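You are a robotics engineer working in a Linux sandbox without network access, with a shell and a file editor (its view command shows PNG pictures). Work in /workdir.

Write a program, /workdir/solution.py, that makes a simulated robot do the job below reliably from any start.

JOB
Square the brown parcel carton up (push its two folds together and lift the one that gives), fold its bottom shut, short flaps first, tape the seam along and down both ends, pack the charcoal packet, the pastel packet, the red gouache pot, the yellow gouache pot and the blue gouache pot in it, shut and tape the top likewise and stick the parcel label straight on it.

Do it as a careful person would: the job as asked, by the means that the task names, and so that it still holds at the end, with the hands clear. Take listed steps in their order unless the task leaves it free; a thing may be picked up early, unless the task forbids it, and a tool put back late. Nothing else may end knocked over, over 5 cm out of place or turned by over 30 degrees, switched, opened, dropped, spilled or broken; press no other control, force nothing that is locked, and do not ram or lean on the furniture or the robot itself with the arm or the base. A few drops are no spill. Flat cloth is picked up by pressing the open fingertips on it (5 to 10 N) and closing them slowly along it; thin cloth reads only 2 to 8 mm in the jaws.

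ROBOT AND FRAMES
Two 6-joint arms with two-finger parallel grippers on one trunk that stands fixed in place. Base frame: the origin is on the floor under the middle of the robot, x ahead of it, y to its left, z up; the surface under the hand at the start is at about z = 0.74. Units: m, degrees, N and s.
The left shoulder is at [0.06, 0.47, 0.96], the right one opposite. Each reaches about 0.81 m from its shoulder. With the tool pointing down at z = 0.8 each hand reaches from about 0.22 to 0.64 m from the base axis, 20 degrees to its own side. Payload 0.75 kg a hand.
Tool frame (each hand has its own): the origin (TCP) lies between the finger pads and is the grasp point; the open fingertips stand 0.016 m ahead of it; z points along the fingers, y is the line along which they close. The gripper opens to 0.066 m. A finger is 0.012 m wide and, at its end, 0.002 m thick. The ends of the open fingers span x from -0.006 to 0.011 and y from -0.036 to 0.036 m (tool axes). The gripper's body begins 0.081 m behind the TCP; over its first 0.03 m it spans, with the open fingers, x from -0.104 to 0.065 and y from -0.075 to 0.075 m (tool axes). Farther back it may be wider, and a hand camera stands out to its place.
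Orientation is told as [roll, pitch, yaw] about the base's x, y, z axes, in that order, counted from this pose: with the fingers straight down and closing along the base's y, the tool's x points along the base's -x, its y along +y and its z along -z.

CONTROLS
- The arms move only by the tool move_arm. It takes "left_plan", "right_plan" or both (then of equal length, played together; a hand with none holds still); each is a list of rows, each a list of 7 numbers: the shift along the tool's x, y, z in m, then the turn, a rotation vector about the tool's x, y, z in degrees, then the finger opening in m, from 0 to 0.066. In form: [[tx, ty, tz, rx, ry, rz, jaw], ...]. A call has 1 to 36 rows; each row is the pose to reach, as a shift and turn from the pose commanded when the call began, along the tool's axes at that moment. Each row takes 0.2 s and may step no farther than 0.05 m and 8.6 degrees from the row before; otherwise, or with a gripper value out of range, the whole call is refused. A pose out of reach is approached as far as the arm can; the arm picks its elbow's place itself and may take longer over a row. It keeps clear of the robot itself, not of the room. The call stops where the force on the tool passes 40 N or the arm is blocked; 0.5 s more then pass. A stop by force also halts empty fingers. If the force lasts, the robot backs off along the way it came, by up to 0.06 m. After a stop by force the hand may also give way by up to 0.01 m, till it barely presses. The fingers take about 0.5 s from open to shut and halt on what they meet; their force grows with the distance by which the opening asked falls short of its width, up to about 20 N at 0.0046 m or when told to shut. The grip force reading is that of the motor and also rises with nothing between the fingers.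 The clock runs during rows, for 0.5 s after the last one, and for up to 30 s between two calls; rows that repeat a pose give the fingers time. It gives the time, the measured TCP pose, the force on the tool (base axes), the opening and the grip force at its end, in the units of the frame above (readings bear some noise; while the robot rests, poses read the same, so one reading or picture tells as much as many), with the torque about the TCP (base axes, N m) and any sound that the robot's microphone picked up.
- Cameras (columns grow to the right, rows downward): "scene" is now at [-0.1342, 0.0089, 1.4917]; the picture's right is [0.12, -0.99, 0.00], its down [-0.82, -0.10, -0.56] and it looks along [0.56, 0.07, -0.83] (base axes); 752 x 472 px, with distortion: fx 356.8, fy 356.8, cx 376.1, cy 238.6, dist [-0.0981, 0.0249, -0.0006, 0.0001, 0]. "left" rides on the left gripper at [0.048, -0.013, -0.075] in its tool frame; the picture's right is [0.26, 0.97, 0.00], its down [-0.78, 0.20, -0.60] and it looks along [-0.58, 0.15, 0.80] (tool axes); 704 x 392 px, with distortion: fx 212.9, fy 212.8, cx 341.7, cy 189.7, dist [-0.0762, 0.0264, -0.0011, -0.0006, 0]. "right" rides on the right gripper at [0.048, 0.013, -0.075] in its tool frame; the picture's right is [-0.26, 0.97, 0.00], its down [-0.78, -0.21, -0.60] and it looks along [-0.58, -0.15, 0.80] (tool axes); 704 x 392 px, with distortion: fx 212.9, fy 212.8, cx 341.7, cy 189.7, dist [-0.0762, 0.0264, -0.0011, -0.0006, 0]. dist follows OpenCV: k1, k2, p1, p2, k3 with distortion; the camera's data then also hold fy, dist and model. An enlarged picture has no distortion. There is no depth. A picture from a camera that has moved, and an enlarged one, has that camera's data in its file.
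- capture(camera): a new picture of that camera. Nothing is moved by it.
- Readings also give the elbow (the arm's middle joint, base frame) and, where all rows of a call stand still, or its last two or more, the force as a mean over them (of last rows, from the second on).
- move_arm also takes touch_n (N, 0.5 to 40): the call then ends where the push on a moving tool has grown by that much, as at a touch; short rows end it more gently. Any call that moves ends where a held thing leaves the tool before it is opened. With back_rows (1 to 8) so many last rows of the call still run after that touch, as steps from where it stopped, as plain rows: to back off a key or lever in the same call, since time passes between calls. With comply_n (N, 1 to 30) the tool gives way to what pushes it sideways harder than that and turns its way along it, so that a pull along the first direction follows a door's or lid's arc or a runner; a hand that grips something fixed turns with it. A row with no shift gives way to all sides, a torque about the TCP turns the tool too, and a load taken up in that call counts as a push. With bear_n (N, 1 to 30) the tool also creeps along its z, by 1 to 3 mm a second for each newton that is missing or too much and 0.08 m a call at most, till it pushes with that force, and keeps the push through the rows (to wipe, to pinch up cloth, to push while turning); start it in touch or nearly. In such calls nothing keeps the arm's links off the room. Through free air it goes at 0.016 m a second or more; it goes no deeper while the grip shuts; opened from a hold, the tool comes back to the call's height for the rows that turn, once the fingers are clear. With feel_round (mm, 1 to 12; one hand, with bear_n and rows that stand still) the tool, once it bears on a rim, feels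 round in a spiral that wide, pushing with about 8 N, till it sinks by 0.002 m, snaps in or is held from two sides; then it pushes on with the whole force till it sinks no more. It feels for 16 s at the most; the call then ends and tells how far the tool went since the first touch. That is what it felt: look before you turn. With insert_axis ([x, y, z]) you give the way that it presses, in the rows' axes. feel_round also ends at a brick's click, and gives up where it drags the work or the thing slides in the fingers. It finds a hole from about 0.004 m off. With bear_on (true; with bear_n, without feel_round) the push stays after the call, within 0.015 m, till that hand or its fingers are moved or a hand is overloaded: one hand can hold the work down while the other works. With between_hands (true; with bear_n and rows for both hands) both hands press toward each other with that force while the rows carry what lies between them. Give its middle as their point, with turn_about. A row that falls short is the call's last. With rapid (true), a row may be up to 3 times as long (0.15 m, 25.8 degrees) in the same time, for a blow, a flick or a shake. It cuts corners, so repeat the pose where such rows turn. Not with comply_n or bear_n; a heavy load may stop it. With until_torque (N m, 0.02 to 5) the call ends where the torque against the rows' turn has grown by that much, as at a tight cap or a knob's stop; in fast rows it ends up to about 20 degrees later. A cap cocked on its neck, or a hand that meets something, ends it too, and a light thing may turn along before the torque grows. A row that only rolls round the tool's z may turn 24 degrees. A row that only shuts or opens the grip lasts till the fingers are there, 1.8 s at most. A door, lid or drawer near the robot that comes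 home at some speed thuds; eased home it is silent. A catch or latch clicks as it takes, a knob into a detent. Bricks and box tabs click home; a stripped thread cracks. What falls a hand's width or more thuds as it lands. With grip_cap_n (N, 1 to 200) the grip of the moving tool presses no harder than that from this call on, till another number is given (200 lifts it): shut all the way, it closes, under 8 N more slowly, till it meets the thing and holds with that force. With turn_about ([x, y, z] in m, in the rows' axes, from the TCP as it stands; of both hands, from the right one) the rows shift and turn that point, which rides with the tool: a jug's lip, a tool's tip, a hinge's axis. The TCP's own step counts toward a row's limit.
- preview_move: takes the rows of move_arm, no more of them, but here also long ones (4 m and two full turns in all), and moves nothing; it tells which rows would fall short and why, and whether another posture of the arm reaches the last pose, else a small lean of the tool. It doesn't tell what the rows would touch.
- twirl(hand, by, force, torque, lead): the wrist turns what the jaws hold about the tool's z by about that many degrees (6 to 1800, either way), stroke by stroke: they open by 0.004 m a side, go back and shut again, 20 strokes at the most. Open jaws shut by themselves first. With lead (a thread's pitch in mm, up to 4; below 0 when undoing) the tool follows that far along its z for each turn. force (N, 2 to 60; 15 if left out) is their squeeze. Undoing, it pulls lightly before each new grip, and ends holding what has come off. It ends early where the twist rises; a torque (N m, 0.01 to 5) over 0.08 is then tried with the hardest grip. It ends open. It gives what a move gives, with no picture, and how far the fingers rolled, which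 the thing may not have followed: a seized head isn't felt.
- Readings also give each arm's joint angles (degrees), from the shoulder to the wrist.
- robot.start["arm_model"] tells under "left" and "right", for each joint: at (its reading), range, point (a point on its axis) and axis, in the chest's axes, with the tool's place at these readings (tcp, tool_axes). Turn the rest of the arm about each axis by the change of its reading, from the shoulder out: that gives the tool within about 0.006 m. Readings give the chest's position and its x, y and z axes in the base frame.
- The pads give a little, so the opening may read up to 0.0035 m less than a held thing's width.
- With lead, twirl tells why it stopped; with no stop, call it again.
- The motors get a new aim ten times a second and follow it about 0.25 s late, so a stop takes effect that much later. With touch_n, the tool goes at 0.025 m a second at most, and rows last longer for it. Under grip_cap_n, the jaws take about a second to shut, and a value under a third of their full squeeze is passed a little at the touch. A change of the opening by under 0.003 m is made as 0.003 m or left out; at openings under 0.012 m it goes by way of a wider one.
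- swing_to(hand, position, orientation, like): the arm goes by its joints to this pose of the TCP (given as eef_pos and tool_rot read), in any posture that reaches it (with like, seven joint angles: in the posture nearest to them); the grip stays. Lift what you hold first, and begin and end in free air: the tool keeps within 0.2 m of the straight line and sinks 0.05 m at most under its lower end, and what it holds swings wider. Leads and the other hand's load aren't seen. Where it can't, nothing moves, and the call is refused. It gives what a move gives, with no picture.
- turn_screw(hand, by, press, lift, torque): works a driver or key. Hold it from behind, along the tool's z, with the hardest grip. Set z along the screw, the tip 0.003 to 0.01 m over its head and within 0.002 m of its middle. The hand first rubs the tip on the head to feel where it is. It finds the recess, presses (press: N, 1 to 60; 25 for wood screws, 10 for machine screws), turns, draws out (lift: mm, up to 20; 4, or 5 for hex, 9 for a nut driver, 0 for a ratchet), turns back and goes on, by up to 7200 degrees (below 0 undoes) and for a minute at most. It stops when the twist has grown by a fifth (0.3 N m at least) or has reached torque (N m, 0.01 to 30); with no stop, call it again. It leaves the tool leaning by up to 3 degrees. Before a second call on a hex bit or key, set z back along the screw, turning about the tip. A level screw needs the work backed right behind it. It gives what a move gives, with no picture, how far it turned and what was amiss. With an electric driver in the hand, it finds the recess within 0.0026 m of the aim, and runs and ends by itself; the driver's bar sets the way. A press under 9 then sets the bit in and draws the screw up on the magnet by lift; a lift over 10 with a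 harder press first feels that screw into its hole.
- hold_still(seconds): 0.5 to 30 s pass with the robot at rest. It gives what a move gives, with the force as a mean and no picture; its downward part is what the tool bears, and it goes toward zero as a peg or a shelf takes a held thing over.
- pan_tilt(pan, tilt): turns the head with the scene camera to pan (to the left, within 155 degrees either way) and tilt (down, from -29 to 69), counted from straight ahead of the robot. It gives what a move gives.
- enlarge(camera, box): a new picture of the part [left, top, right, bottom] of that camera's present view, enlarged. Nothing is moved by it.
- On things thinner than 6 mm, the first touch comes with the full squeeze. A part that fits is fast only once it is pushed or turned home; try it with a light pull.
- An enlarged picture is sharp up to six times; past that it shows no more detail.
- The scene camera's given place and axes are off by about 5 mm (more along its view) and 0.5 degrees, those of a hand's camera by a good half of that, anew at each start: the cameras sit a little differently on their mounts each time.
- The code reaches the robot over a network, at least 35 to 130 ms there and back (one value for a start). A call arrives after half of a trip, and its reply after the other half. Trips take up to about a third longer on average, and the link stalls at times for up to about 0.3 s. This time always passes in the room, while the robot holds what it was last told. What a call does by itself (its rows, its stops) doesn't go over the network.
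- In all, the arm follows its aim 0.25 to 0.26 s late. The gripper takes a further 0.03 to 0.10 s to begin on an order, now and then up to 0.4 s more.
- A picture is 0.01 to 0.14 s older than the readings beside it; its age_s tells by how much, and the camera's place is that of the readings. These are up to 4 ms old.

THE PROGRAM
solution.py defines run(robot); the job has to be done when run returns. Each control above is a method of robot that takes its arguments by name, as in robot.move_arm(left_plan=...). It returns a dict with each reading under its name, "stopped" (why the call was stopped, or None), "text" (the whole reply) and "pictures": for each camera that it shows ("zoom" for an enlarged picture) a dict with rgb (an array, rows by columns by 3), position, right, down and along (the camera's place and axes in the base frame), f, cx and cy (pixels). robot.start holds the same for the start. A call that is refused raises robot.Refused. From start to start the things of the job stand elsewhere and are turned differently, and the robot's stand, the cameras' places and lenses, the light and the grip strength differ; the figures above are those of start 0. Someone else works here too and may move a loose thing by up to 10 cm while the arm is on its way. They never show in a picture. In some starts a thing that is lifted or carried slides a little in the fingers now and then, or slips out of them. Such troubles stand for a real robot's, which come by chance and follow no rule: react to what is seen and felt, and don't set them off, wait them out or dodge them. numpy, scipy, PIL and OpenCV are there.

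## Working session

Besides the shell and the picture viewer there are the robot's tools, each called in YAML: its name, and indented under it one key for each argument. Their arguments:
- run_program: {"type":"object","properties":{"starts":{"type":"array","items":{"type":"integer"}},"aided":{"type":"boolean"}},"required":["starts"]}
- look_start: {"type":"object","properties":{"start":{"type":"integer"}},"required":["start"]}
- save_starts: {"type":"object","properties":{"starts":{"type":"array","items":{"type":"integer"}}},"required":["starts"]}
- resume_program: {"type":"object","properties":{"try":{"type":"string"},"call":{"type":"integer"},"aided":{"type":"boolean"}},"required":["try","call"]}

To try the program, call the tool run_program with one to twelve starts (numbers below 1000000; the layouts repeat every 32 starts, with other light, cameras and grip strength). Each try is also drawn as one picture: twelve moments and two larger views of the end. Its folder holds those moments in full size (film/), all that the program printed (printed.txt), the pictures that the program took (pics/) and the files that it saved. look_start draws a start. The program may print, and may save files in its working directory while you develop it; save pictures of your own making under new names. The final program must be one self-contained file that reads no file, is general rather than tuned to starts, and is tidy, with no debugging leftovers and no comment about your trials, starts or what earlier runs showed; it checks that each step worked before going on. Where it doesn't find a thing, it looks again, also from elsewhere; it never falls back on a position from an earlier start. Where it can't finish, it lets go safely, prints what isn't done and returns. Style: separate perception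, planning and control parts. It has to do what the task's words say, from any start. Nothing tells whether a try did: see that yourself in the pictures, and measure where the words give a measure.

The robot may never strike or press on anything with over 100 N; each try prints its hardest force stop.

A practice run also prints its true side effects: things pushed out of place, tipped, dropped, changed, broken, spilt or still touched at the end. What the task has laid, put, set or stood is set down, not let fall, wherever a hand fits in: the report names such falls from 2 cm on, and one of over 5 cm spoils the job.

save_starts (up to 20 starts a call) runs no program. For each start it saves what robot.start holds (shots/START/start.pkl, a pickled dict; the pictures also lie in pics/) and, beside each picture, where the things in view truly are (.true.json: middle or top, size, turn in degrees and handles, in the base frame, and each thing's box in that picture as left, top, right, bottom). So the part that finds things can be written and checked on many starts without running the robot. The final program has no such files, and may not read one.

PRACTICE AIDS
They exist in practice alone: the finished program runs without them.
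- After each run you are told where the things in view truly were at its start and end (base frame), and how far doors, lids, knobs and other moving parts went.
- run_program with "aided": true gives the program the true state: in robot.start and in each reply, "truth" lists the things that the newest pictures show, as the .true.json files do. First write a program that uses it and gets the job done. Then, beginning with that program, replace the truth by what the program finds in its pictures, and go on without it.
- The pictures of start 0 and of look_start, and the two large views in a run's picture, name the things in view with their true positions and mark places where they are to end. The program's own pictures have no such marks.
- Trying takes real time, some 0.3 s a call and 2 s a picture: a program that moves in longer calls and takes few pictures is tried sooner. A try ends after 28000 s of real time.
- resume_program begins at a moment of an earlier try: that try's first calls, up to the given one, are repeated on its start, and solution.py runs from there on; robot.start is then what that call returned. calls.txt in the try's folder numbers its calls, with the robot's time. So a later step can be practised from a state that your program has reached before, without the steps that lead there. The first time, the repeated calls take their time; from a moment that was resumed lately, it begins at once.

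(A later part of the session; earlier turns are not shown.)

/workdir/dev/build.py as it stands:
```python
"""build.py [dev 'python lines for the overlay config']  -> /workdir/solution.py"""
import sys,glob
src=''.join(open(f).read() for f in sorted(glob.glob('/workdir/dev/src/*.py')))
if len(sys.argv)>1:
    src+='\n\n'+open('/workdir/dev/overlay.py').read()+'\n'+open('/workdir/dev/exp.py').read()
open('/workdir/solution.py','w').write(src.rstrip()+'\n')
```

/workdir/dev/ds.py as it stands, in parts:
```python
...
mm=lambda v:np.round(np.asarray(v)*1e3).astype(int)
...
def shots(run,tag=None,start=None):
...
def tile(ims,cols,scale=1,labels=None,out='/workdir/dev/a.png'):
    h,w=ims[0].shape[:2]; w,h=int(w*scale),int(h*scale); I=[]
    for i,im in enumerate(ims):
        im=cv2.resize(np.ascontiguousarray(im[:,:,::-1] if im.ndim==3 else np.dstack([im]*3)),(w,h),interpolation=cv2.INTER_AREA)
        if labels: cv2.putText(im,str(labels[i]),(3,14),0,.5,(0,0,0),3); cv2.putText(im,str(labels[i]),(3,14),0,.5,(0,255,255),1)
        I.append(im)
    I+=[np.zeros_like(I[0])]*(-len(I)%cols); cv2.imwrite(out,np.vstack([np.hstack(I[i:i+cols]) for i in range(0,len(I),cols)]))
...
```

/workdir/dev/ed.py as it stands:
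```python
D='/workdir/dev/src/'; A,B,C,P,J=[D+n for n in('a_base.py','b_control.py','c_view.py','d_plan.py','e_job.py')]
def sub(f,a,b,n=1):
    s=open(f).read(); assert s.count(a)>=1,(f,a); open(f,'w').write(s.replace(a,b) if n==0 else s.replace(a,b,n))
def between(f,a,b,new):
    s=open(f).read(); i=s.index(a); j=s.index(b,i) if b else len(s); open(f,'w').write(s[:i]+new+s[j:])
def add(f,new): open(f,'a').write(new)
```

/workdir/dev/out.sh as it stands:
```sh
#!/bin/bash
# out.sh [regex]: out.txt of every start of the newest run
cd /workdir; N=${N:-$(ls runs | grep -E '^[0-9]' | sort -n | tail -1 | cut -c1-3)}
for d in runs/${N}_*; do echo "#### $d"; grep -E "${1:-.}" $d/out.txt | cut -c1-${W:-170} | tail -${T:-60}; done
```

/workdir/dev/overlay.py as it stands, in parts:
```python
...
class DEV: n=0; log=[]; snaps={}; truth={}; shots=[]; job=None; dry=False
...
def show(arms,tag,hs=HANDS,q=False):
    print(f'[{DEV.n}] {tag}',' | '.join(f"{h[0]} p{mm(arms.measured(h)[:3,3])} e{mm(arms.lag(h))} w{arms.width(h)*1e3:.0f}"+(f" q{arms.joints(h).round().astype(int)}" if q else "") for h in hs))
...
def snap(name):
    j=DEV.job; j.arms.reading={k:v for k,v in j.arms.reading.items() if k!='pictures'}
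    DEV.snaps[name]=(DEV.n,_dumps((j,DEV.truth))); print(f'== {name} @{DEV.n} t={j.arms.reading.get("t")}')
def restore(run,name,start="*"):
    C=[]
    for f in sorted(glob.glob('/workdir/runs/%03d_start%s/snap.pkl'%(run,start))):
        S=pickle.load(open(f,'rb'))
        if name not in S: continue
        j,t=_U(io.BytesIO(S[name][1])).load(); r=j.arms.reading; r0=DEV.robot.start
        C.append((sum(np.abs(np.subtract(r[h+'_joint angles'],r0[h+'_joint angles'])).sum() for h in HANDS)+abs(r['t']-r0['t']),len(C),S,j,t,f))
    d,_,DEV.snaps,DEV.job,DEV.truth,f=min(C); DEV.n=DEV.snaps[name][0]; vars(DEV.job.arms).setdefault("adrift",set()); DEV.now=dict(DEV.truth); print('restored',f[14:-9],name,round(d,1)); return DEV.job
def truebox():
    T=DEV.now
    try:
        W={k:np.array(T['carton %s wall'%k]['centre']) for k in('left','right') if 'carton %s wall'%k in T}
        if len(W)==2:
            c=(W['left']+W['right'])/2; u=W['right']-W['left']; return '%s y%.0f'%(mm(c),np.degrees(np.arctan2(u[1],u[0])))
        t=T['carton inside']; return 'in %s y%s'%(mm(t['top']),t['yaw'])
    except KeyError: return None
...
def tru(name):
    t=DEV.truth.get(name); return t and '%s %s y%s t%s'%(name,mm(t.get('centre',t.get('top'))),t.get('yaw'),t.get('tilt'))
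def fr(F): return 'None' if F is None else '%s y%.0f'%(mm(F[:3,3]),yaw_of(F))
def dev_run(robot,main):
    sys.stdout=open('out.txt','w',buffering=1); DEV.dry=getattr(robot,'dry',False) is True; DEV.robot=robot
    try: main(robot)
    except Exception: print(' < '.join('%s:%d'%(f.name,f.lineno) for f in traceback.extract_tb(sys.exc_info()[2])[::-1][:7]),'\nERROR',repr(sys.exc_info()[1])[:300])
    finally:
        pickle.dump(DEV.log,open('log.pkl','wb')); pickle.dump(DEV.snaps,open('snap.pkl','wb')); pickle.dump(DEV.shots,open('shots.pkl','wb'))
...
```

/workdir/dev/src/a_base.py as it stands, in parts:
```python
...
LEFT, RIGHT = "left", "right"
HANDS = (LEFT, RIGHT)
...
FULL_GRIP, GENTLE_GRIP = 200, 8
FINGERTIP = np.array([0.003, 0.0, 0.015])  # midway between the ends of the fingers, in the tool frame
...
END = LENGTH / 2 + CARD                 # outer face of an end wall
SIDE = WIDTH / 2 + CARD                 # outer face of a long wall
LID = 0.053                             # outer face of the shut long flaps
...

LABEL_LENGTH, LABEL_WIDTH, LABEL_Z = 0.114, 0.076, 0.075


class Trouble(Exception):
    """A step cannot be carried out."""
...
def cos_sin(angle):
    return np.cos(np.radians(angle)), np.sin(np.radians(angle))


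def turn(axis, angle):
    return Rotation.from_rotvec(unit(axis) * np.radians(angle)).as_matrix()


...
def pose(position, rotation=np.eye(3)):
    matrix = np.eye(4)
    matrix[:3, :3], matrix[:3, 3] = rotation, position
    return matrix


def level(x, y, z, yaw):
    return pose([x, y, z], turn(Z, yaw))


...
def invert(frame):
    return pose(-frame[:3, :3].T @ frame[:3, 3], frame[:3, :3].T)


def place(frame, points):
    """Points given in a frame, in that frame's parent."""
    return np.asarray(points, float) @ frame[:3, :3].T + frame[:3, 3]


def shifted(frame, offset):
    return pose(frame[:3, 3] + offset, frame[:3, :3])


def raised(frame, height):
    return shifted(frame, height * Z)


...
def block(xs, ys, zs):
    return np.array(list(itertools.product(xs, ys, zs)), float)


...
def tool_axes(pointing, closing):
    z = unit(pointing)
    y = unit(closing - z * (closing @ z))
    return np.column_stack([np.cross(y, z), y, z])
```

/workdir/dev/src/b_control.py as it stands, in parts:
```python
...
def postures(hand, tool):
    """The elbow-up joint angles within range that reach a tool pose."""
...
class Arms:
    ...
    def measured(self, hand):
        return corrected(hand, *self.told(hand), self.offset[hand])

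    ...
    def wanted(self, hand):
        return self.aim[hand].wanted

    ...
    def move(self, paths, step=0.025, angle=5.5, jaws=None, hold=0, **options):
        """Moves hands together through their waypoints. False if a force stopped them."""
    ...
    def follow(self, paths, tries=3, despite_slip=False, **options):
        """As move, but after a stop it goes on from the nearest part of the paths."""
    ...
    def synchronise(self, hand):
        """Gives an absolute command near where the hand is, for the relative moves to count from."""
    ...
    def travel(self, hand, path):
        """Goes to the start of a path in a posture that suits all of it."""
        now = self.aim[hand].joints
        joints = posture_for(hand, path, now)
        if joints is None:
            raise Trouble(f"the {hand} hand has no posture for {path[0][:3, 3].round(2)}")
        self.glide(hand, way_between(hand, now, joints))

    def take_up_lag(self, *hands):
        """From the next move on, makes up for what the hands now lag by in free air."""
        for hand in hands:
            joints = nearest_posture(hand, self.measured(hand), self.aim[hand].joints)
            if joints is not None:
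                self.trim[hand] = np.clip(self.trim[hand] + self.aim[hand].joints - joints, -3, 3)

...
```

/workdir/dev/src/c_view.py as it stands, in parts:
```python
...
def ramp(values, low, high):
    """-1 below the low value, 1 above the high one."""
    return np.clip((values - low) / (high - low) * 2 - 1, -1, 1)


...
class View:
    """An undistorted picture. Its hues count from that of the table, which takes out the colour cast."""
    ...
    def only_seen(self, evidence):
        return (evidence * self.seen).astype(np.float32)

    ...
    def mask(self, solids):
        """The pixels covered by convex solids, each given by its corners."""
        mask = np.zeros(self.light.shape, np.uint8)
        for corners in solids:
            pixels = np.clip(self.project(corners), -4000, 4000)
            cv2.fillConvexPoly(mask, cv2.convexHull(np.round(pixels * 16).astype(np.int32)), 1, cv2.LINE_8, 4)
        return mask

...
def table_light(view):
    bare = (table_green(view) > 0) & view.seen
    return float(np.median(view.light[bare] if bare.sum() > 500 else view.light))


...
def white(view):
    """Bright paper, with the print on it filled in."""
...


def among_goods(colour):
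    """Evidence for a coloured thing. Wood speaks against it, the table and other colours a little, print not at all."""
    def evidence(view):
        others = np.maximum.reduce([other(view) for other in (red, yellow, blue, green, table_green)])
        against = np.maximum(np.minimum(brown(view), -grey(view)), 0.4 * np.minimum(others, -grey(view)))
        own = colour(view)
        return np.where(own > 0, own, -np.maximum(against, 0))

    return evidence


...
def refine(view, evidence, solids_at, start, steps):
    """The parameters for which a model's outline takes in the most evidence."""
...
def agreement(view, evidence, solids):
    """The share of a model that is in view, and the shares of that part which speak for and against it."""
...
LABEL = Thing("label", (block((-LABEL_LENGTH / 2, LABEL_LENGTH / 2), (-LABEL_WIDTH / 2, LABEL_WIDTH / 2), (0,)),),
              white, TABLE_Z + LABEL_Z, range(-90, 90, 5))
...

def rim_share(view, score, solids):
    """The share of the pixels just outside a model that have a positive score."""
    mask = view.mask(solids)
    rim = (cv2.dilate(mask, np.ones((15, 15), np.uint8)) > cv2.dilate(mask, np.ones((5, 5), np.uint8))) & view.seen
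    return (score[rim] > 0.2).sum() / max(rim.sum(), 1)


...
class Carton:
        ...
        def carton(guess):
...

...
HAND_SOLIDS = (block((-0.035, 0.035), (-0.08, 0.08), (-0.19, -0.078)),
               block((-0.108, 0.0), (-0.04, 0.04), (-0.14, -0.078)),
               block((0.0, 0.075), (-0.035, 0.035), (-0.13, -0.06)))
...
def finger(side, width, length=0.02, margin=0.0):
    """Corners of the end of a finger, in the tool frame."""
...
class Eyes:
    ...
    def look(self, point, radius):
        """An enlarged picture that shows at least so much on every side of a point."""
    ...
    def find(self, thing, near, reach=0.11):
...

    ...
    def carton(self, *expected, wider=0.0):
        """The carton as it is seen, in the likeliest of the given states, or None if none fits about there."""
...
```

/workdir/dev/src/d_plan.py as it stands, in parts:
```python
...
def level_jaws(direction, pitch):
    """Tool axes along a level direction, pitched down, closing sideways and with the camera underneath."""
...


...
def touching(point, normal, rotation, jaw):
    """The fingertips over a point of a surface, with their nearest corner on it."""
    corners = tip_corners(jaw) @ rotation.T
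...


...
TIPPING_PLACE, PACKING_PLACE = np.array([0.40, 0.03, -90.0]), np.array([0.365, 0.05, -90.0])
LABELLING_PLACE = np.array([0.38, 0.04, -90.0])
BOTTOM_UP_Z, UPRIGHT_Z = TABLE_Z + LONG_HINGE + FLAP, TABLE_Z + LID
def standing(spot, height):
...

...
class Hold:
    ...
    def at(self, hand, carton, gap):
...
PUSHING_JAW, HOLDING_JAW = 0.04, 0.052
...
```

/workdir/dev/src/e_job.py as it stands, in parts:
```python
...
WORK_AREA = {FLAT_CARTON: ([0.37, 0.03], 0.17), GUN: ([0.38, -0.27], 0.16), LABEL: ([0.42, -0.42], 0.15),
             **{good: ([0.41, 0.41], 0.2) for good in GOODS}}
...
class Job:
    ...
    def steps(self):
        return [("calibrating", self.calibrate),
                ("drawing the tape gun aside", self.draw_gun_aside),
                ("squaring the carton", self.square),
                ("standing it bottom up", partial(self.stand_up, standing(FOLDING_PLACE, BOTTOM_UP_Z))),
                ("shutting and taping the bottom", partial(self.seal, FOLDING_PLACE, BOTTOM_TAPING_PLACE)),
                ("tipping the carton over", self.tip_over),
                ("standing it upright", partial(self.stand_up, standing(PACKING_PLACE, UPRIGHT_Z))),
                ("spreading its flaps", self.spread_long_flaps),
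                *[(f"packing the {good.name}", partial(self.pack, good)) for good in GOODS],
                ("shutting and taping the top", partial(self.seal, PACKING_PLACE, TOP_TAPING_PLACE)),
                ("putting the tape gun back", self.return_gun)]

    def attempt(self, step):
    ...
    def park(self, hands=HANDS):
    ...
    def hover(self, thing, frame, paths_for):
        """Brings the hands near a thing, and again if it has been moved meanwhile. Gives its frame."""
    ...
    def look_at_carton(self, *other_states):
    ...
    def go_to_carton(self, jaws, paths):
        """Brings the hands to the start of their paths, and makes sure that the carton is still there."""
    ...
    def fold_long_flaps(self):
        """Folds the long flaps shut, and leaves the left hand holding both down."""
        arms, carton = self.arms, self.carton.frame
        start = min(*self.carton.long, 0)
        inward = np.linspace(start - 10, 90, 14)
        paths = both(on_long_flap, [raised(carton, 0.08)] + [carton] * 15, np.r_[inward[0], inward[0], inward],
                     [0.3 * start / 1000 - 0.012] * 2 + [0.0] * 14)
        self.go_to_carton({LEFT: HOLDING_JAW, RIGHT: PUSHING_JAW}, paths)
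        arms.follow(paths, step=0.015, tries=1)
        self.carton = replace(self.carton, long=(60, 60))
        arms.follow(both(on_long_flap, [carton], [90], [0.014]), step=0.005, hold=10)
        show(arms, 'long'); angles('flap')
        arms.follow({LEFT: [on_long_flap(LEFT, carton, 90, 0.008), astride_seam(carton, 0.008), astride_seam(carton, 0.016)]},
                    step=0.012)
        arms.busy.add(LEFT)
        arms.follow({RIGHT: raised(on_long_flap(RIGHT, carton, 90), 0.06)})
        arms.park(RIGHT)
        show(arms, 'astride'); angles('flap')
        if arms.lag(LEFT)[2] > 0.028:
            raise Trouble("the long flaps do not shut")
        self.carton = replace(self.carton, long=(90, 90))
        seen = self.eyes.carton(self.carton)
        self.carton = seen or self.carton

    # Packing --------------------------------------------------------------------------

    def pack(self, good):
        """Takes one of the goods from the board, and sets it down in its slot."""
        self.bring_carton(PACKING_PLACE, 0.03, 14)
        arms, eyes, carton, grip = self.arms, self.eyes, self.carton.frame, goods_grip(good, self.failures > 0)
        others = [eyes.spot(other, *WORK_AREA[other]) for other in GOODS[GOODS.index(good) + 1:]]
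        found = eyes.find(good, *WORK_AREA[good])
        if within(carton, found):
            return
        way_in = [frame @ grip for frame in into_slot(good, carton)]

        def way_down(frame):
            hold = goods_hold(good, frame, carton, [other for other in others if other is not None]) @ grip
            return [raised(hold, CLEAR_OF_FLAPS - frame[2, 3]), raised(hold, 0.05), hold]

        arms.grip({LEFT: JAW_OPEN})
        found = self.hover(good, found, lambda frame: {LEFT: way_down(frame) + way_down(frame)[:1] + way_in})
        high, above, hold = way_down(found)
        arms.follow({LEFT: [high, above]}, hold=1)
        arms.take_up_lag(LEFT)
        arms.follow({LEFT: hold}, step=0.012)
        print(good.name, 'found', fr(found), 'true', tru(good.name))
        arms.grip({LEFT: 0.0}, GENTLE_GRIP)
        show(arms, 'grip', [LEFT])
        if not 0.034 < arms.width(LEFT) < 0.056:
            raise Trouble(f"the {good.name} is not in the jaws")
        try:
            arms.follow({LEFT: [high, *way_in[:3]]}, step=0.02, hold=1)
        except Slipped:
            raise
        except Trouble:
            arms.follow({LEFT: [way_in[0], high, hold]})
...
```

View /workdir/dev/a.png

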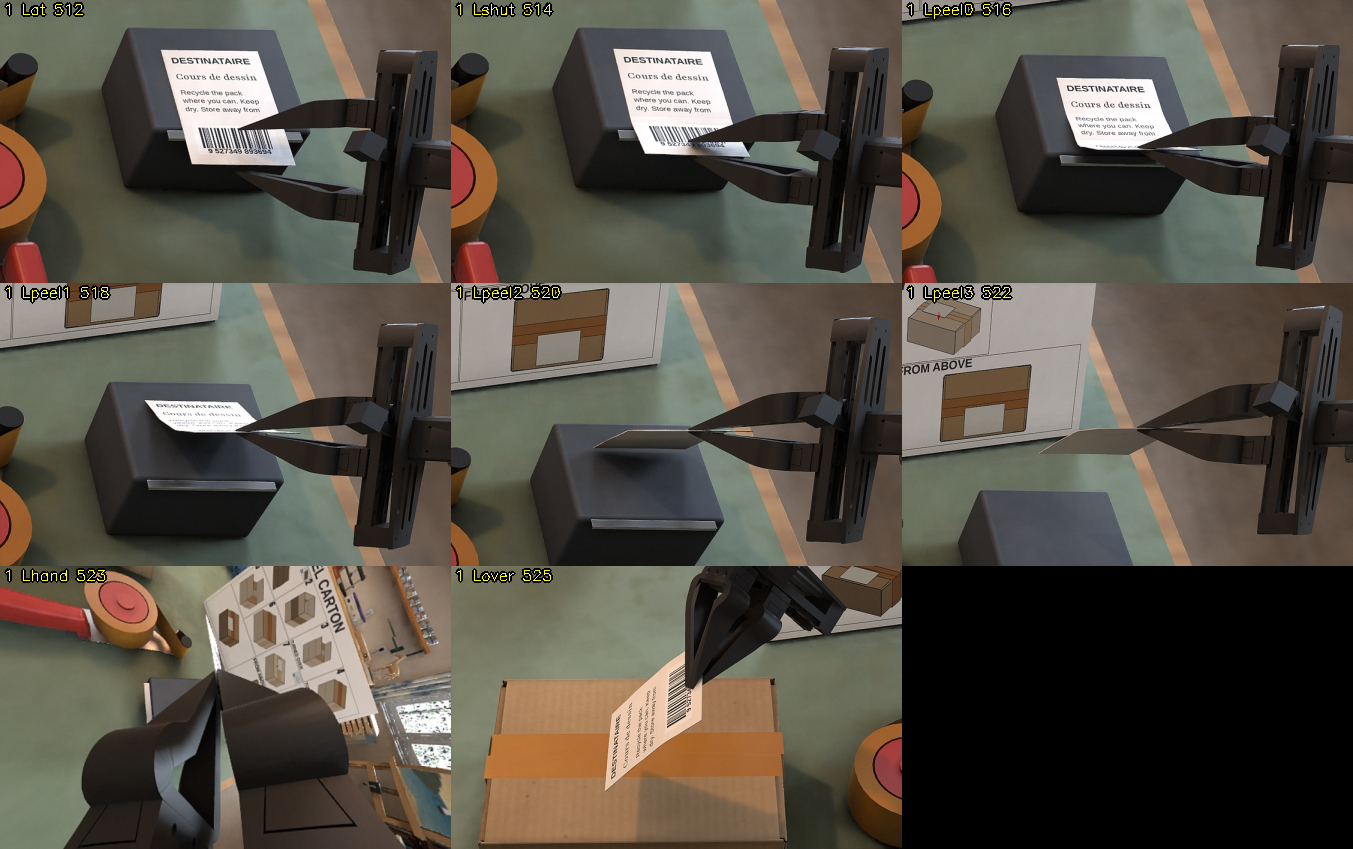

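View /workdir/runs/062_start1/film.png

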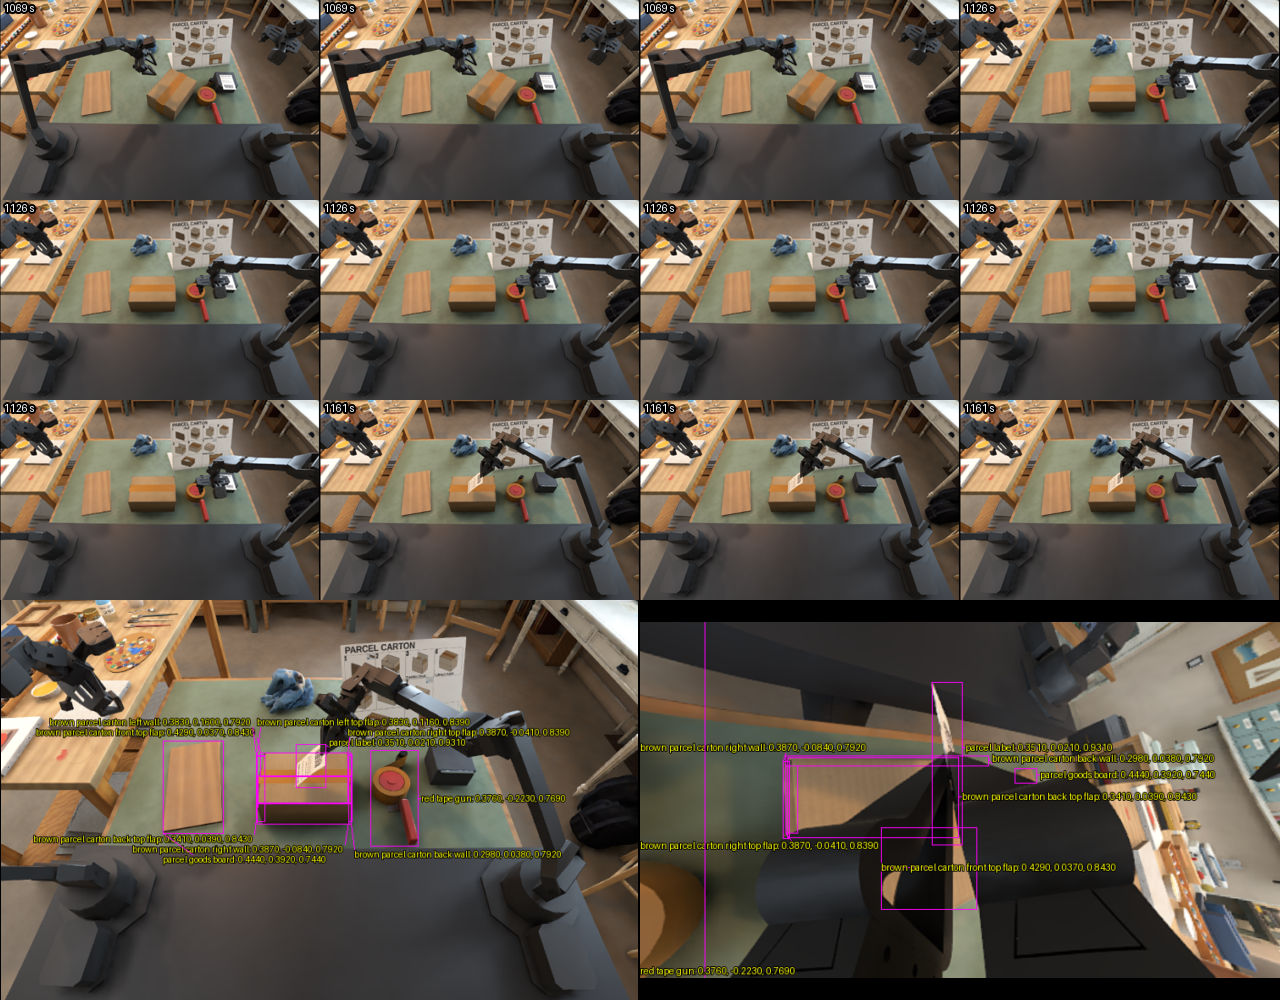

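```bash
cd /workdir && python3 - <<'E'
import sys; sys.path.insert(0,'/workdir/dev')
from ed import *
sub(P,'LABELLING_PLACE = np.array([0.38, 0.04, -90.0])','LABELLING_PLACE = np.array([0.345, 0.025, -100.0])')
add(P,'''

# Labelling ----------------------------------------------------------------------------

def pinch_on(label, along, height):
    """The frame of the label's held end, which is bent up so that the hand clears what the label lies on."""
    return label @ pose([LABEL_LENGTH / 2 - LABEL_FREE + along, 0.0, height], turn(Y, LABEL_BEND))


def to_label(label):
    return [pinch_on(label, *offset) @ label_grip() for offset in ((-0.015, 0.08), (-0.028, 0.02), (-0.028, 0), (0, 0))]


def peeling(label):
    return [pinch_on(label, *offset) @ label_grip() for offset in ((0.005, 0.025), (0.02, 0.055), (0.035, 0.085), (0.04, 0.15))]


def label_place(carton):
    """Amid the far long flap, with the free end toward the left hand."""
    return carton @ level(0.005, SIDE / 2 - 0.001, LID, 180)


def laying(spot):
    """Frames of the held end, from where the free end meets the carton till the label lies on it."""
    chords = ((LABEL_BEND + LABEL_DROOP, 1.0), (45, 0.995), (35, 0.985), (25, 0.98), (15, 0.98), (8, 0.985), (4, 0.99))
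    return [pinch_on(spot, LABEL_FREE * (1 - share * cos_sin(angle)[0]), LABEL_FREE * share * cos_sin(angle)[1])
            for angle, share in chords]


def on_label(spot, along, across, depth, jaw):
    """The left fingertips on the label."""
    return spot @ touching(np.array([along, across, -depth]), Z, level_jaws(-X, 68), jaw)
''')
sub(A,'''LABEL_LENGTH, LABEL_WIDTH, LABEL_Z = 0.114, 0.076, 0.075
''','''# Label frame: origin in its middle, x from the end that is pinched to the free one.
LABEL_LENGTH, LABEL_WIDTH, LABEL_Z = 0.114, 0.076, 0.075
LABEL_FREE = 0.101                # what stands out of the jaws
LABEL_BEND, LABEL_DROOP = 45, 10  # the slope of its held end, and by how much the rest hangs down from that
''')
sub(C,'''def rim_share(''','''def label_grip(along=0.0, across=0.0, skew=0.0):
    """The hand's pose in the frame of the label's held end; the fingers come aslant from the right."""
    axes = tool_axes(turn(Z, 45) @ X, Z)
    return level(along, across, 0.0, skew) @ pose(-axes @ FINGERTIP, axes)


def rim_share(''')
add(C,'''
    def held_label(self):
        """The right hand's pose on the label that it holds, or None if it is not seen there."""
        tool = self.arms.measured(RIGHT)

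        def solids(guess):
            free = block((0.0, LABEL_FREE), (-LABEL_WIDTH / 2, LABEL_WIDTH / 2), (0.0,)) @ turn(Y, guess[3]).T
            return [place(tool @ invert(label_grip(*guess[:3])), free)]

        nominal = [0.0, 0.0, 0.0, LABEL_DROOP]
        view = self.look(solids(nominal)[0].mean(axis=0), 0.1)
        evidence = view.only_seen(paper(view))
        found = refine(view, evidence, solids, nominal, [0.004, 0.005, 3, 4])
        shown, for_it, _ = agreement(view, evidence, solids(found))
        print('   label', mm(found[:2]), found[2:].round(1), round(shown, 2), round(for_it, 2))
        return label_grip(*found[:3]) if shown > 0.5 and for_it > 0.6 else None
''')
E
cd dev; python3 - <<'E'
from ds import *
C=standing(LABELLING_PLACE,UPRIGHT_Z); S=label_place(C)
def dense(c): 
    lo,hi=c.min(0),c.max(0); return block(*[np.linspace(a,b,9) for a,b in zip(lo,hi)])
pts=[dense(c) for c in HAND_SOLIDS]+[finger(-1,0,.07)]
for F in laying(S)[::2]:
    T=F@label_grip(); o=[]
    for p in pts:
        q=place(invert(C)@T,p); o.append(np.max([np.abs(q[:,0])-END,np.abs(q[:,1])-SIDE,q[:,2]-LID],axis=0).min())
    print(mm(T[:3,3]),mm(o),postures(RIGHT,T)[0].round(),mm(place(T,np.vstack(HAND_SOLIDS))[:,2].min()))
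for a in(.04,-.05): print(postures(LEFT,on_label(S,a,0,0,.04))[0].round())
s=[s for s in shots(62,'Lover')][0]; v=View(s['pic'],s['mount'],s['hue'])
ims=[np.clip(128+300*x,0,255).astype(np.uint8) for x in (v.red,v.yellow,(v.light-table_light(v))/3,white(v)/3)]
tile(ims,4,.4)
for n,(x,y) in dict(label=(335,330),card=(200,260),tape=(150,310),card2=(450,420),table=(50,200)).items(): print(n,[round(float(np.median(k[y-8:y+8,x-8:x+8])),2) for k in(v.red,v.yellow,v.light)])
E
```

```text
[398   3 935] [54 70 94 79] [37. 56. 43. 59. 92. 24.] 891
[394 -20 909] [37 54 68 53] [36. 52. 54. 59. 89. 16.] 866
[392 -34 878] [22 36 37 22] [35. 53. 60. 59. 87. 11.] 834
[391 -38 859] [16 24 18  3] [34. 54. 62. 59. 86.  8.] 816
[ 44.  33.  82.  22.  54. -67.]
[ 52.  45.  61.  19.  60. -55.]
label [0.5, 0.5, 4.61]
card [0.29, 0.15, 4.91]
tape [0.49, 0.51, 4.7]
card2 [0.22, 0.07, 4.58]
table [-0.0, 0.01, 4.83]
```

View /workdir/dev/a.png

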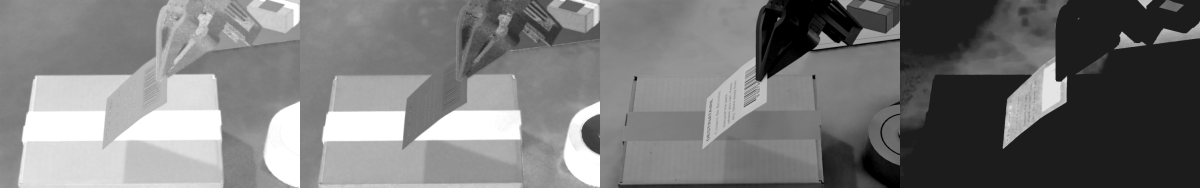

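```bash
cd /workdir && python3 - <<'E'
import sys; sys.path.insert(0,'/workdir/dev')
from ed import *
sub(P,'LABELLING_PLACE = np.array([0.345, 0.025, -100.0])','LABELLING_PLACE = np.array([0.345, 0.02, -105.0])')
sub(P,'(8, 0.985), (4, 0.99))','(9, 0.985), (5, 0.99))')
sub(C,'''def among_goods(''','''def paper(view, sheet):
    """What has the colour that the picture shows amid a sheet with the given corners."""
    light = cv2.morphologyEx(view.light, cv2.MORPH_CLOSE, np.ones((9, 9), np.uint8))
    middle = view.mask([(sheet + sheet.mean(axis=0)) / 2]) > 0
    channels = (cv2.medianBlur(view.red, 5), cv2.medianBlur(view.yellow, 5), 0.25 * light)
    return ramp(-np.linalg.norm([channel - np.median(channel[middle]) for channel in channels], axis=0), -0.16, -0.07)


def among_goods(''')
s=open(C).read(); i=s.index('\n    def held_label'); open(C,'w').write(s[:i])
add(C,'''
    def sheet(self, corners_at, start, steps):
        """The parameters with which a label's model fits what is seen, or None if no label is about there."""
        view = self.look(corners_at(start).mean(axis=0), 0.1)
        evidence = view.only_seen(paper(view, corners_at(start)))
        found = refine(view, evidence, lambda guess: [corners_at(guess)], start, steps)
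        shown, for_it, _ = agreement(view, evidence, [corners_at(found)])
        rim = rim_share(view, evidence, [corners_at(found)])
        print('   label', mm(found[:2]), found[2:].round(1), round(shown, 2), round(for_it, 2), round(rim, 2))
        return found if shown > 0.5 and for_it > 0.6 and rim < 0.4 else None

    def held_label(self):
        """The right hand's pose on the label that it holds, or None if it is not seen there."""
        tool = self.arms.measured(RIGHT)
        free = block((0.0, LABEL_FREE), (-LABEL_WIDTH / 2, LABEL_WIDTH / 2), (0.0,))
        found = self.sheet(lambda guess: place(tool @ invert(label_grip(*guess[:3])), free @ turn(Y, guess[3]).T),
                           [0.0, 0.0, 0.0, LABEL_DROOP], [0.004, 0.005, 3, 4])
        return None if found is None else label_grip(*found[:3])

    def stuck_label(self, spot):
        """The frame of the label that lies about on a spot, or None if it is not seen there."""
        found = self.sheet(lambda guess: LABEL.at(spot @ level(*guess[:2], 0.0, guess[2]))[0], [0.0] * 3, [0.008, 0.005, 3])
        return None if found is None else spot @ level(*found[:2], 0.0, found[2])
''')
sub(J,'''                ("putting the tape gun back", self.return_gun)]''','''                ("putting the tape gun back", self.return_gun),
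                ("sticking the label on", self.stick_label),
                ("rubbing the label down", self.rub_label)]''')
sub(J,'''        arms.park(RIGHT)


def run(''','''        arms.park(RIGHT)

    # Labelling ------------------------------------------------------------------------

    def peel_label(self, later):
        """Pinches the end of the label that stands out from its feeder, and peels it off."""
        arms = self.arms
        arms.grip({RIGHT: 0.03})
        label = self.hover(LABEL, self.eyes.find(LABEL, *WORK_AREA[LABEL]),
                           lambda frame: {RIGHT: to_label(frame) + peeling(frame) + later})
        arms.follow({RIGHT: to_label(label)[:3]}, step=0.015, hold=1)
        arms.take_up_lag(RIGHT)
        arms.follow({RIGHT: to_label(label)[2:]}, step=0.008, hold=1)
        arms.grip({RIGHT: 0.0}, FULL_GRIP)
        arms.busy.add(RIGHT)
        arms.follow({RIGHT: peeling(label)}, step=0.008)
        pic(self, 'peeled')

    def stick_label(self):
        """Lays the label on from its free end, which the left hand then holds while the right one lets go."""
        arms, eyes = self.arms, self.eyes
        spot = label_place(self.look_at_carton())
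        self.peel_label([raised(laying(spot)[0], 0.05) @ label_grip()] + [frame @ label_grip() for frame in laying(spot)])
        self.carton = eyes.carton(self.carton) or self.carton
        spot, grip = label_place(self.carton.frame), label_grip()
        arms.follow({RIGHT: raised(laying(spot)[0], 0.05) @ grip})
        for height in (0.025, 0.012):
            arms.follow({RIGHT: raised(laying(spot)[0], height) @ grip}, step=0.008, hold=1)
            arms.take_up_lag(RIGHT)
            pic(self, 'hover')
            grip = eyes.held_label()
            if grip is None:
                raise Trouble("the label is not in the jaws")
        arms.follow({RIGHT: raised(laying(spot)[0], 0.008) @ grip}, step=0.005, hold=1)
        snap('hover')
        for k, frame in enumerate(laying(spot)):
            arms.follow({RIGHT: frame @ grip}, step=0.005)
            if k % 2 == 0: pic(self, 'lay%d' % k)
        snap('laid')
        pressing = [on_label(spot, 0.035, 0.0, depth, PUSHING_JAW) for depth in (-0.08, -0.01, 0.006)]
        arms.grip({LEFT: PUSHING_JAW})
        arms.travel(LEFT, pressing)
        arms.follow({LEFT: pressing}, step=0.012)
        arms.follow({LEFT: on_label(spot, 0.0, 0.0, 0.006, PUSHING_JAW)}, step=0.008)
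        pic(self, 'press')
        arms.move({RIGHT: raised(arms.wanted(RIGHT), 0.004)}, jaws={RIGHT: 0.012}, hold=5)
        arms.busy.discard(RIGHT)
        pic(self, 'open')
        arms.follow({RIGHT: [shifted(arms.wanted(RIGHT), spot[:3, :3] @ offset) for offset in ([-0.03, 0.0, 0.006], [-0.05, 0.0, 0.08])]},
                    step=0.006)
        pic(self, 'off')
        arms.follow({LEFT: [on_label(spot, -0.052, 0.0, depth, PUSHING_JAW) for depth in (0.006, -0.08)]}, step=0.008)
        self.park()
        snap('stuck')

    def rub_label(self):
        """Smooths the label down, from its middle line out to its edges."""
        arms = self.arms
        spot = label_place(self.look_at_carton())
        label = self.eyes.stuck_label(spot)
        print(fr(spot), fr(label), lab())
        if label is None:
            raise Trouble("the label is not on the carton")
        for jaw in (0.0, 0.026, 0.058):
            rub = [on_label(label, *waypoint, jaw) for waypoint in RUBBING]
            arms.grip({LEFT: jaw})
            arms.travel(LEFT, rub)
            arms.follow({LEFT: rub}, step=0.008)
        self.park()
        print(fr(self.eyes.stuck_label(spot)), lab(), truebox())


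def run(''')
sub(P,'''def on_label(''','''RUBBING = ((0.0, 0.0, -0.05), (0.0, 0.0, 0.006), (0.052, 0.0, 0.006), (-0.052, 0.0, 0.006), (-0.052, 0.0, -0.05))


def on_label(''')
E
cat >> dev/overlay.py <<'E'
def lab():
    t=DEV.now.get('parcel label'); return t and '%s y%s t%s z%s'%(mm(t['centre']),t['yaw'],t['tilt'],mm(t['foot_top_z']))
def pic(J,tag,r=.1):
    if DEV.dry: return
    J.eyes.look(place(J.arms.wanted(RIGHT),[0,0,.03]),r); DEV.shots[-1]['tag']='L'+tag; show(J.arms,tag,[RIGHT]); print('    ',lab())
E
cat > dev/exp.py <<'E'
def main(robot):
    J=restore(59,'s14'); a=J.arms
    for h in HANDS: a.synchronise(h)
    J.attempt(J.return_gun); print(tru('red tape gun'),fr(J.gun_home)); snap('home')
    J.stick_label(); J.rub_label()
def run(robot): dev_run(robot,main)
E
python3 dev/build.py dev
```

```text
(no output)
```

resume_program:
  try: "059_start1"
  call: 478
  aided: true

```text
start 1: the program ran to its end; ended at 1248 s after 83 calls; force stops 0; side effects: none; picture: runs/063_start1/film.png
truly, at the start (base frame, m): brown parcel carton middle [0.402, 0.136, 0.742], turned -91.0 degrees; charcoal packet middle [0.321, 0.366, 0.76], turned 102.0 degrees; brown parcel carton inside top [0.358, 0.137, 0.828], turned -91.0 degrees; pastel packet middle [0.404, 0.384, 0.759], turned 102.0 degrees; red gouache pot middle [0.556, 0.462, 0.774], turned 102.0 degrees; yellow gouache pot middle [0.575, 0.374, 0.774], turned 102.0 degrees; blue gouache pot middle [0.492, 0.403, 0.774], turned 102.0 degrees; parcel label middle [0.46, -0.404, 0.815], turned -91.0 degrees; brown parcel carton back wall middle [0.4, -0.034, 0.752], turned to 178.0 degrees (shut 90.0, open 0.0); brown parcel carton back bottom flap middle [0.306,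 -0.032, 0.752], turned to 0.0 degrees (shut 90.0, open 0.0); brown parcel carton back top flap middle [0.493, -0.035, 0.752], turned to 0.0 degrees (shut 90.0, open 0.0); brown parcel carton front bottom flap middle [0.308, 0.138, 0.742], turned to 0.0 degrees (shut 90.0, open 0.0); brown parcel carton left bottom flap middle [0.313, 0.173, 0.749], turned to 0.0 degrees (shut 90.0, open 0.0); brown parcel carton left wall middle [0.403, 0.171, 0.749], turned to 2.0 degrees (shut 90.0, open 0.0); red tape gun middle [0.376, -0.222, 0.769], turned 3.0 degrees; brown parcel carton front top flap middle [0.496, 0.135, 0.742], turned to 0.0 degrees (shut 90.0, open 0.0)
truly, at the end (base frame, m): brown parcel carton middle [0.438, -0.056, 0.792], turned -102.0 degrees; parcel label middle [0.398, -0.041, 0.846], turned -13.0 degrees; parcel goods board middle [0.444, 0.392, 0.744], turned 102.0 degrees; brown parcel carton right top flap middle [0.338, -0.114, 0.839], turned to 90.0 degrees (shut 90.0, open 0.0); brown parcel carton right wall middle [0.329, -0.156, 0.792], turned to 90.9 degrees (shut 90.0, open 0.0); red tape gun middle [0.377, -0.239, 0.769], turned 2.0 degrees; brown parcel carton front top flap middle [0.396, -0.047, 0.843], turned to 90.3 degrees (shut 90.0, open 0.0); brown parcel carton back top flap middle [0.311, -0.027, 0.843], turned to 89.6 degrees (shut 90.0, open 0.0); label feeder middle [0.486, -0.405, 0.777], turned -91.0 degrees; brown parcel carton left wall middle [0.378, 0.083, 0.792], turned to 90.9 degrees (shut 90.0, open 0.0); brown parcel carton left top flap middle [0.368, 0.04, 0.839], turned to 90.0 degrees (shut 90.0, open 0.0)
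truly, parts that move: brown parcel carton back wall turns from 90 (shut) to 0 (open) degrees: 178 at the start, 89.1 to 178 on the way, 89.1 at the end; brown parcel carton back bottom flap turns from 90 (shut) to 0 (open) degrees: 0 at the start, 0 to 0 on the way, 0 at the end; brown parcel carton back top flap turns from 90 (shut) to 0 (open) degrees: 0 at the start, 0 to 89.7 on the way, 89.6 at the end; brown parcel carton front bottom flap turns from 90 (shut) to 0 (open) degrees: 0 at the start, 0 to 0 on the way, 0 at the end; brown parcel carton left bottom flap turns from 90 (shut) to 0 (open) degrees: 0 at the start, 0 to 0 on the way, 0 at the end; brown parcel carton left wall turns from 90 (shut) to 0 (open) degrees: 2 at the start, 2 to 90.9 on the way, 90.9 at the end; brown parcel carton front top flap turns from 90 (shut) to 0 (open) degrees: 0 at the start, 0 to 90.3 on the way, 90.3 at the end; brown parcel carton right top flap turns from 90 (shut) to 0 (open) degrees: 90 at the start, 90 to 90 on the way, 90 at the end
```

```bash
cd /workdir && dev/out.sh; cd dev; python3 - <<'E'
from ds import *
S=shots(63); S=[s for s in S if s['tag'][0]=='L'][2:]+S[-3:]
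sheet(S,4,0.45)
E
```

```text
#### runs/063_start1
restored 059_start1 s14 0.0
   seen Carton [391 -72] -33 [90. 90.] 1.0 0.79 | true None
   seen Carton [393 -72] -34 [90. 90.] 0.93 0.8 | true [390 -72 792] y-34
487 carry 0 gap -9 give 9 hold z -6 rest 20 wallz 792 F 19 6
488 carry 4 gap -8 give 8 hold z -5 rest 16 wallz 792 F 0 -1
   seen Carton [351  20] -104 [90. 90.] 1.0 0.8 | true None
red tape gun [ 376 -222  769] y4.0 t0 [ 377 -221  740] y5
== home @505 t=1131.7
   seen Carton [350  19] -104 [90. 90.] 1.0 0.8 | true None
[516] peeled r p[ 450 -418  971] e[0 0 0] w0
     [ 482 -407  927] y-91.0 t55 z[882 973]
   seen Carton [350  19] -104 [90. 90.] 1.0 0.8 | true [350  21 792] y-104
[520] hover r p[403  -5 961] e[1 1 1] w0
     [404  29 916] y-14.0 t56 z[869 962]
   label [10  5] [-0.3  5.6] 0.83 0.91 0.04
[523] hover r p[399   2 939] e[ 0 -1 -1] w0
     [400  35 893] y-15.0 t56 z[847 939]
   label [10  5] [-1.3  5.8] 0.83 0.91 0.03
== hover @525 t=1169.8
[527] lay0 r p[399   2 928] e[0 0 0] w0
     [401  41 886] y-15.0 t47 z[844 928]
[530] lay2 r p[394 -21 899] e[ 1  0 -3] w0
     [398  27 872] y-15.0 t27 z[844 900]
[533] lay4 r p[391 -33 873] e[1 1 2] w0
     [395  18 859] y-15.0 t1 z[845 874]
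[536] lay6 r p[391 -34 870] e[ 2  4 16] w0
     [396  17 857] y-15.0 t0 z[844 870]
== laid @536 t=1178.7
[541] press r p[391 -34 870] e[ 2  4 16] w0
     [396  17 857] y-15.0 t0 z[844 870]
[543] open r p[390 -38 860] e[1 0 3] w12
     [395  13 851] y-15.0 t0 z[844 857]
[545] off r p[378 -88 935] e[ 1 -1 -3] w12
     [394  12 846] y-15.0 t0 z[844 847]
== stuck @548 t=1206.3
   seen Carton [343  -7] -107 [90. 90.] 0.99 0.7 | true [344  -4 792] y-106
   label [13 -1] [0.4] 1.0 0.99 0.0
[384 -24 846] y73 [388 -12 846] y73 [389 -12 846] y-17.0 t0 z[844 847]
   label [-12 -18] [5.1] 1.0 0.99 0.0
[397 -41 846] y78 [398 -41 846] y-13.0 t0 z[844 847] [354 -36 792] y-102
```

View /workdir/dev/a.png

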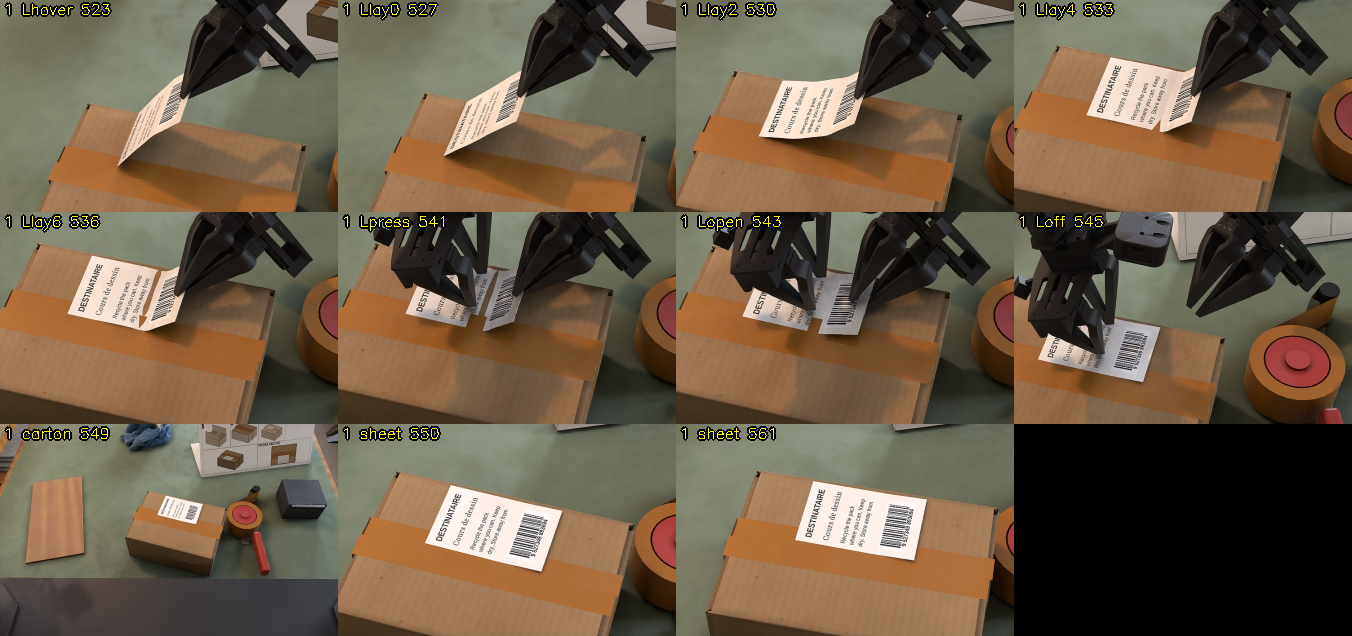

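```bash
cd /workdir && python3 - <<'E'
import sys; sys.path.insert(0,'/workdir/dev')
from ed import *
sub(A,'LABEL_BEND, LABEL_DROOP = 45, 10','LABEL_BEND, LABEL_DROOP = 45, 11')
sub(P,'(15, 0.98), (9, 0.985), (5, 0.99))','(15, 0.98))')
sub(P,'''RUBBING = ((0.0, 0.0, -0.05), (0.0, 0.0, 0.006), (0.052, 0.0, 0.006), (-0.052, 0.0, 0.006), (-0.052, 0.0, -0.05))


def on_label(spot, along, across, depth, jaw):
    """The left fingertips on the label."""
    return spot @ touching(np.array([along, across, -depth]), Z, level_jaws(-X, 68), jaw)
''','''def on_label(label, along, depth, jaw):
    """The left fingertips on the label."""
    return label @ touching(np.array([along, 0.0, -depth]), Z, level_jaws(-X, 60), jaw)


def rubbing(label, jaw):
    return [on_label(label, *waypoint, jaw) for waypoint in ((0.05, -0.04), (0.05, 0.005), (-0.05, 0.005), (-0.05, -0.04))]


def steadying(carton, depth):
    """The right fingertips on the near long flap."""
    return carton @ touching(np.array([0.09, -0.05, LID - depth]), Z, level_jaws(-X, 45), PUSHING_JAW)
''')
between(C,'''        free = block((0.0, LABEL_FREE)''','''    def stuck_label''','''        free = block((0.0, LABEL_FREE), (-LABEL_WIDTH / 2, LABEL_WIDTH / 2), (0.0,)) @ turn(Y, LABEL_DROOP).T
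        found = self.sheet(lambda guess: place(tool @ invert(label_grip(*guess)), free))
        return None if found is None else label_grip(found[0] / 2, *found[1:])

''')
sub(C,'''[0], [0.0] * 3, [0.008, 0.005, 3])''','''[0])''')
between(C,'''    def sheet(self''','''        shown, for_it, _ = agreement(view, evidence, [corners_at''','''    def sheet(self, corners_at):
        """The shifts and the skew with which a label's model fits what is seen, or None if no label is about there."""
        expected = corners_at(np.zeros(3))
        view = self.look(expected.mean(axis=0), 0.1)
        evidence = view.only_seen(paper(view, expected))
        found = refine(view, evidence, lambda guess: [corners_at(guess)], np.zeros(3), [0.006, 0.005, 3])
''')
between(J,'''    def stick_label(self):''','''def run(''','''    def stick_label(self):
        spot = label_place(self.look_at_carton())
        if not (self.failures and self.eyes.stuck_label(spot) is not None):
            self.peel_label([frame @ label_grip() for frame in [raised(laying(spot)[0], 0.06)] + laying(spot)])
            self.carton = self.eyes.carton(self.carton) or self.carton
            self.lay_label(label_place(self.carton.frame))

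    def lay_label(self, spot):
        """Lays the label on from its free end, which the left hand then holds while the right one lets go."""
        arms, eyes, grip, frames = self.arms, self.eyes, label_grip(), laying(spot)
        arms.follow({RIGHT: raised(frames[0], 0.06) @ grip})
        for height in (0.035, 0.018):
            arms.follow({RIGHT: raised(frames[0], height) @ grip}, step=0.008, hold=1)
            arms.take_up_lag(RIGHT)
            pic(self, 'hover')
            seen = eyes.held_label()
            if seen is None and eyes.spot(LABEL, *WORK_AREA[LABEL]) is not None:
                raise Trouble("the label has stayed on its feeder")
            grip = grip if seen is None else seen
        arms.follow({RIGHT: [frame @ grip for frame in [raised(frames[0], 0.012)] + frames]}, step=0.005)
        pic(self, 'laid')
        pressing = [on_label(spot, 0.015, depth, PUSHING_JAW) for depth in (-0.08, -0.01, 0.006)]
        arms.grip({LEFT: PUSHING_JAW})
        arms.travel(LEFT, pressing)
        arms.follow({LEFT: pressing}, step=0.012)
        arms.busy.discard(RIGHT)
        arms.grip({RIGHT: 0.012})
        arms.follow({RIGHT: off_label(arms.wanted(RIGHT), spot)}, step=0.006)
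        pic(self, 'off')
        arms.follow({LEFT: pressing[0]})

    def rub_label(self):
        """Smooths the label down lane by lane, while the right hand steadies the carton."""
        arms, carton = self.arms, self.look_at_carton()
        label = self.eyes.stuck_label(label_place(carton))
        print(fr(label_place(carton)), fr(label), lab())
        if label is None:
            raise Trouble("the label is not on the carton")
        holding = [steadying(carton, depth) for depth in (-0.08, -0.01, 0.01)]
        self.go_to_carton({RIGHT: PUSHING_JAW}, {RIGHT: holding})
        arms.follow({RIGHT: holding}, step=0.012)
        for jaw in (0.0, 0.028, 0.058):
            arms.grip({LEFT: jaw})
            arms.travel(LEFT, rubbing(label, jaw))
            arms.follow({LEFT: rubbing(label, jaw)[:2]}, step=0.008, hold=1)
            show(arms, 'rub')
            arms.follow({LEFT: rubbing(label, jaw)[2:]}, step=0.008)
        arms.follow({RIGHT: holding[0]})
        self.park()
        print(fr(self.eyes.stuck_label(label)), lab(), truebox())


''')
sub(P,'''def on_label(''','''def off_label(tool, label):
    return [shifted(tool, label[:3, :3] @ offset) for offset in ([-0.012, 0, -0.006], [-0.035, 0, -0.004], [-0.05, 0, 0.08])]


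def on_label(''')
E
cat > dev/exp.py <<'E'
def main(robot):
    J=restore(59,'s14'); a=J.arms
    for h in HANDS: a.synchronise(h)
    for name,step in J.steps()[14:]: J.attempt(step); snap(name[:4])
    print(tru('red tape gun'),fr(J.gun_home))
def run(robot): dev_run(robot,main)
E
python3 dev/build.py dev
```

```text
(no output)
```

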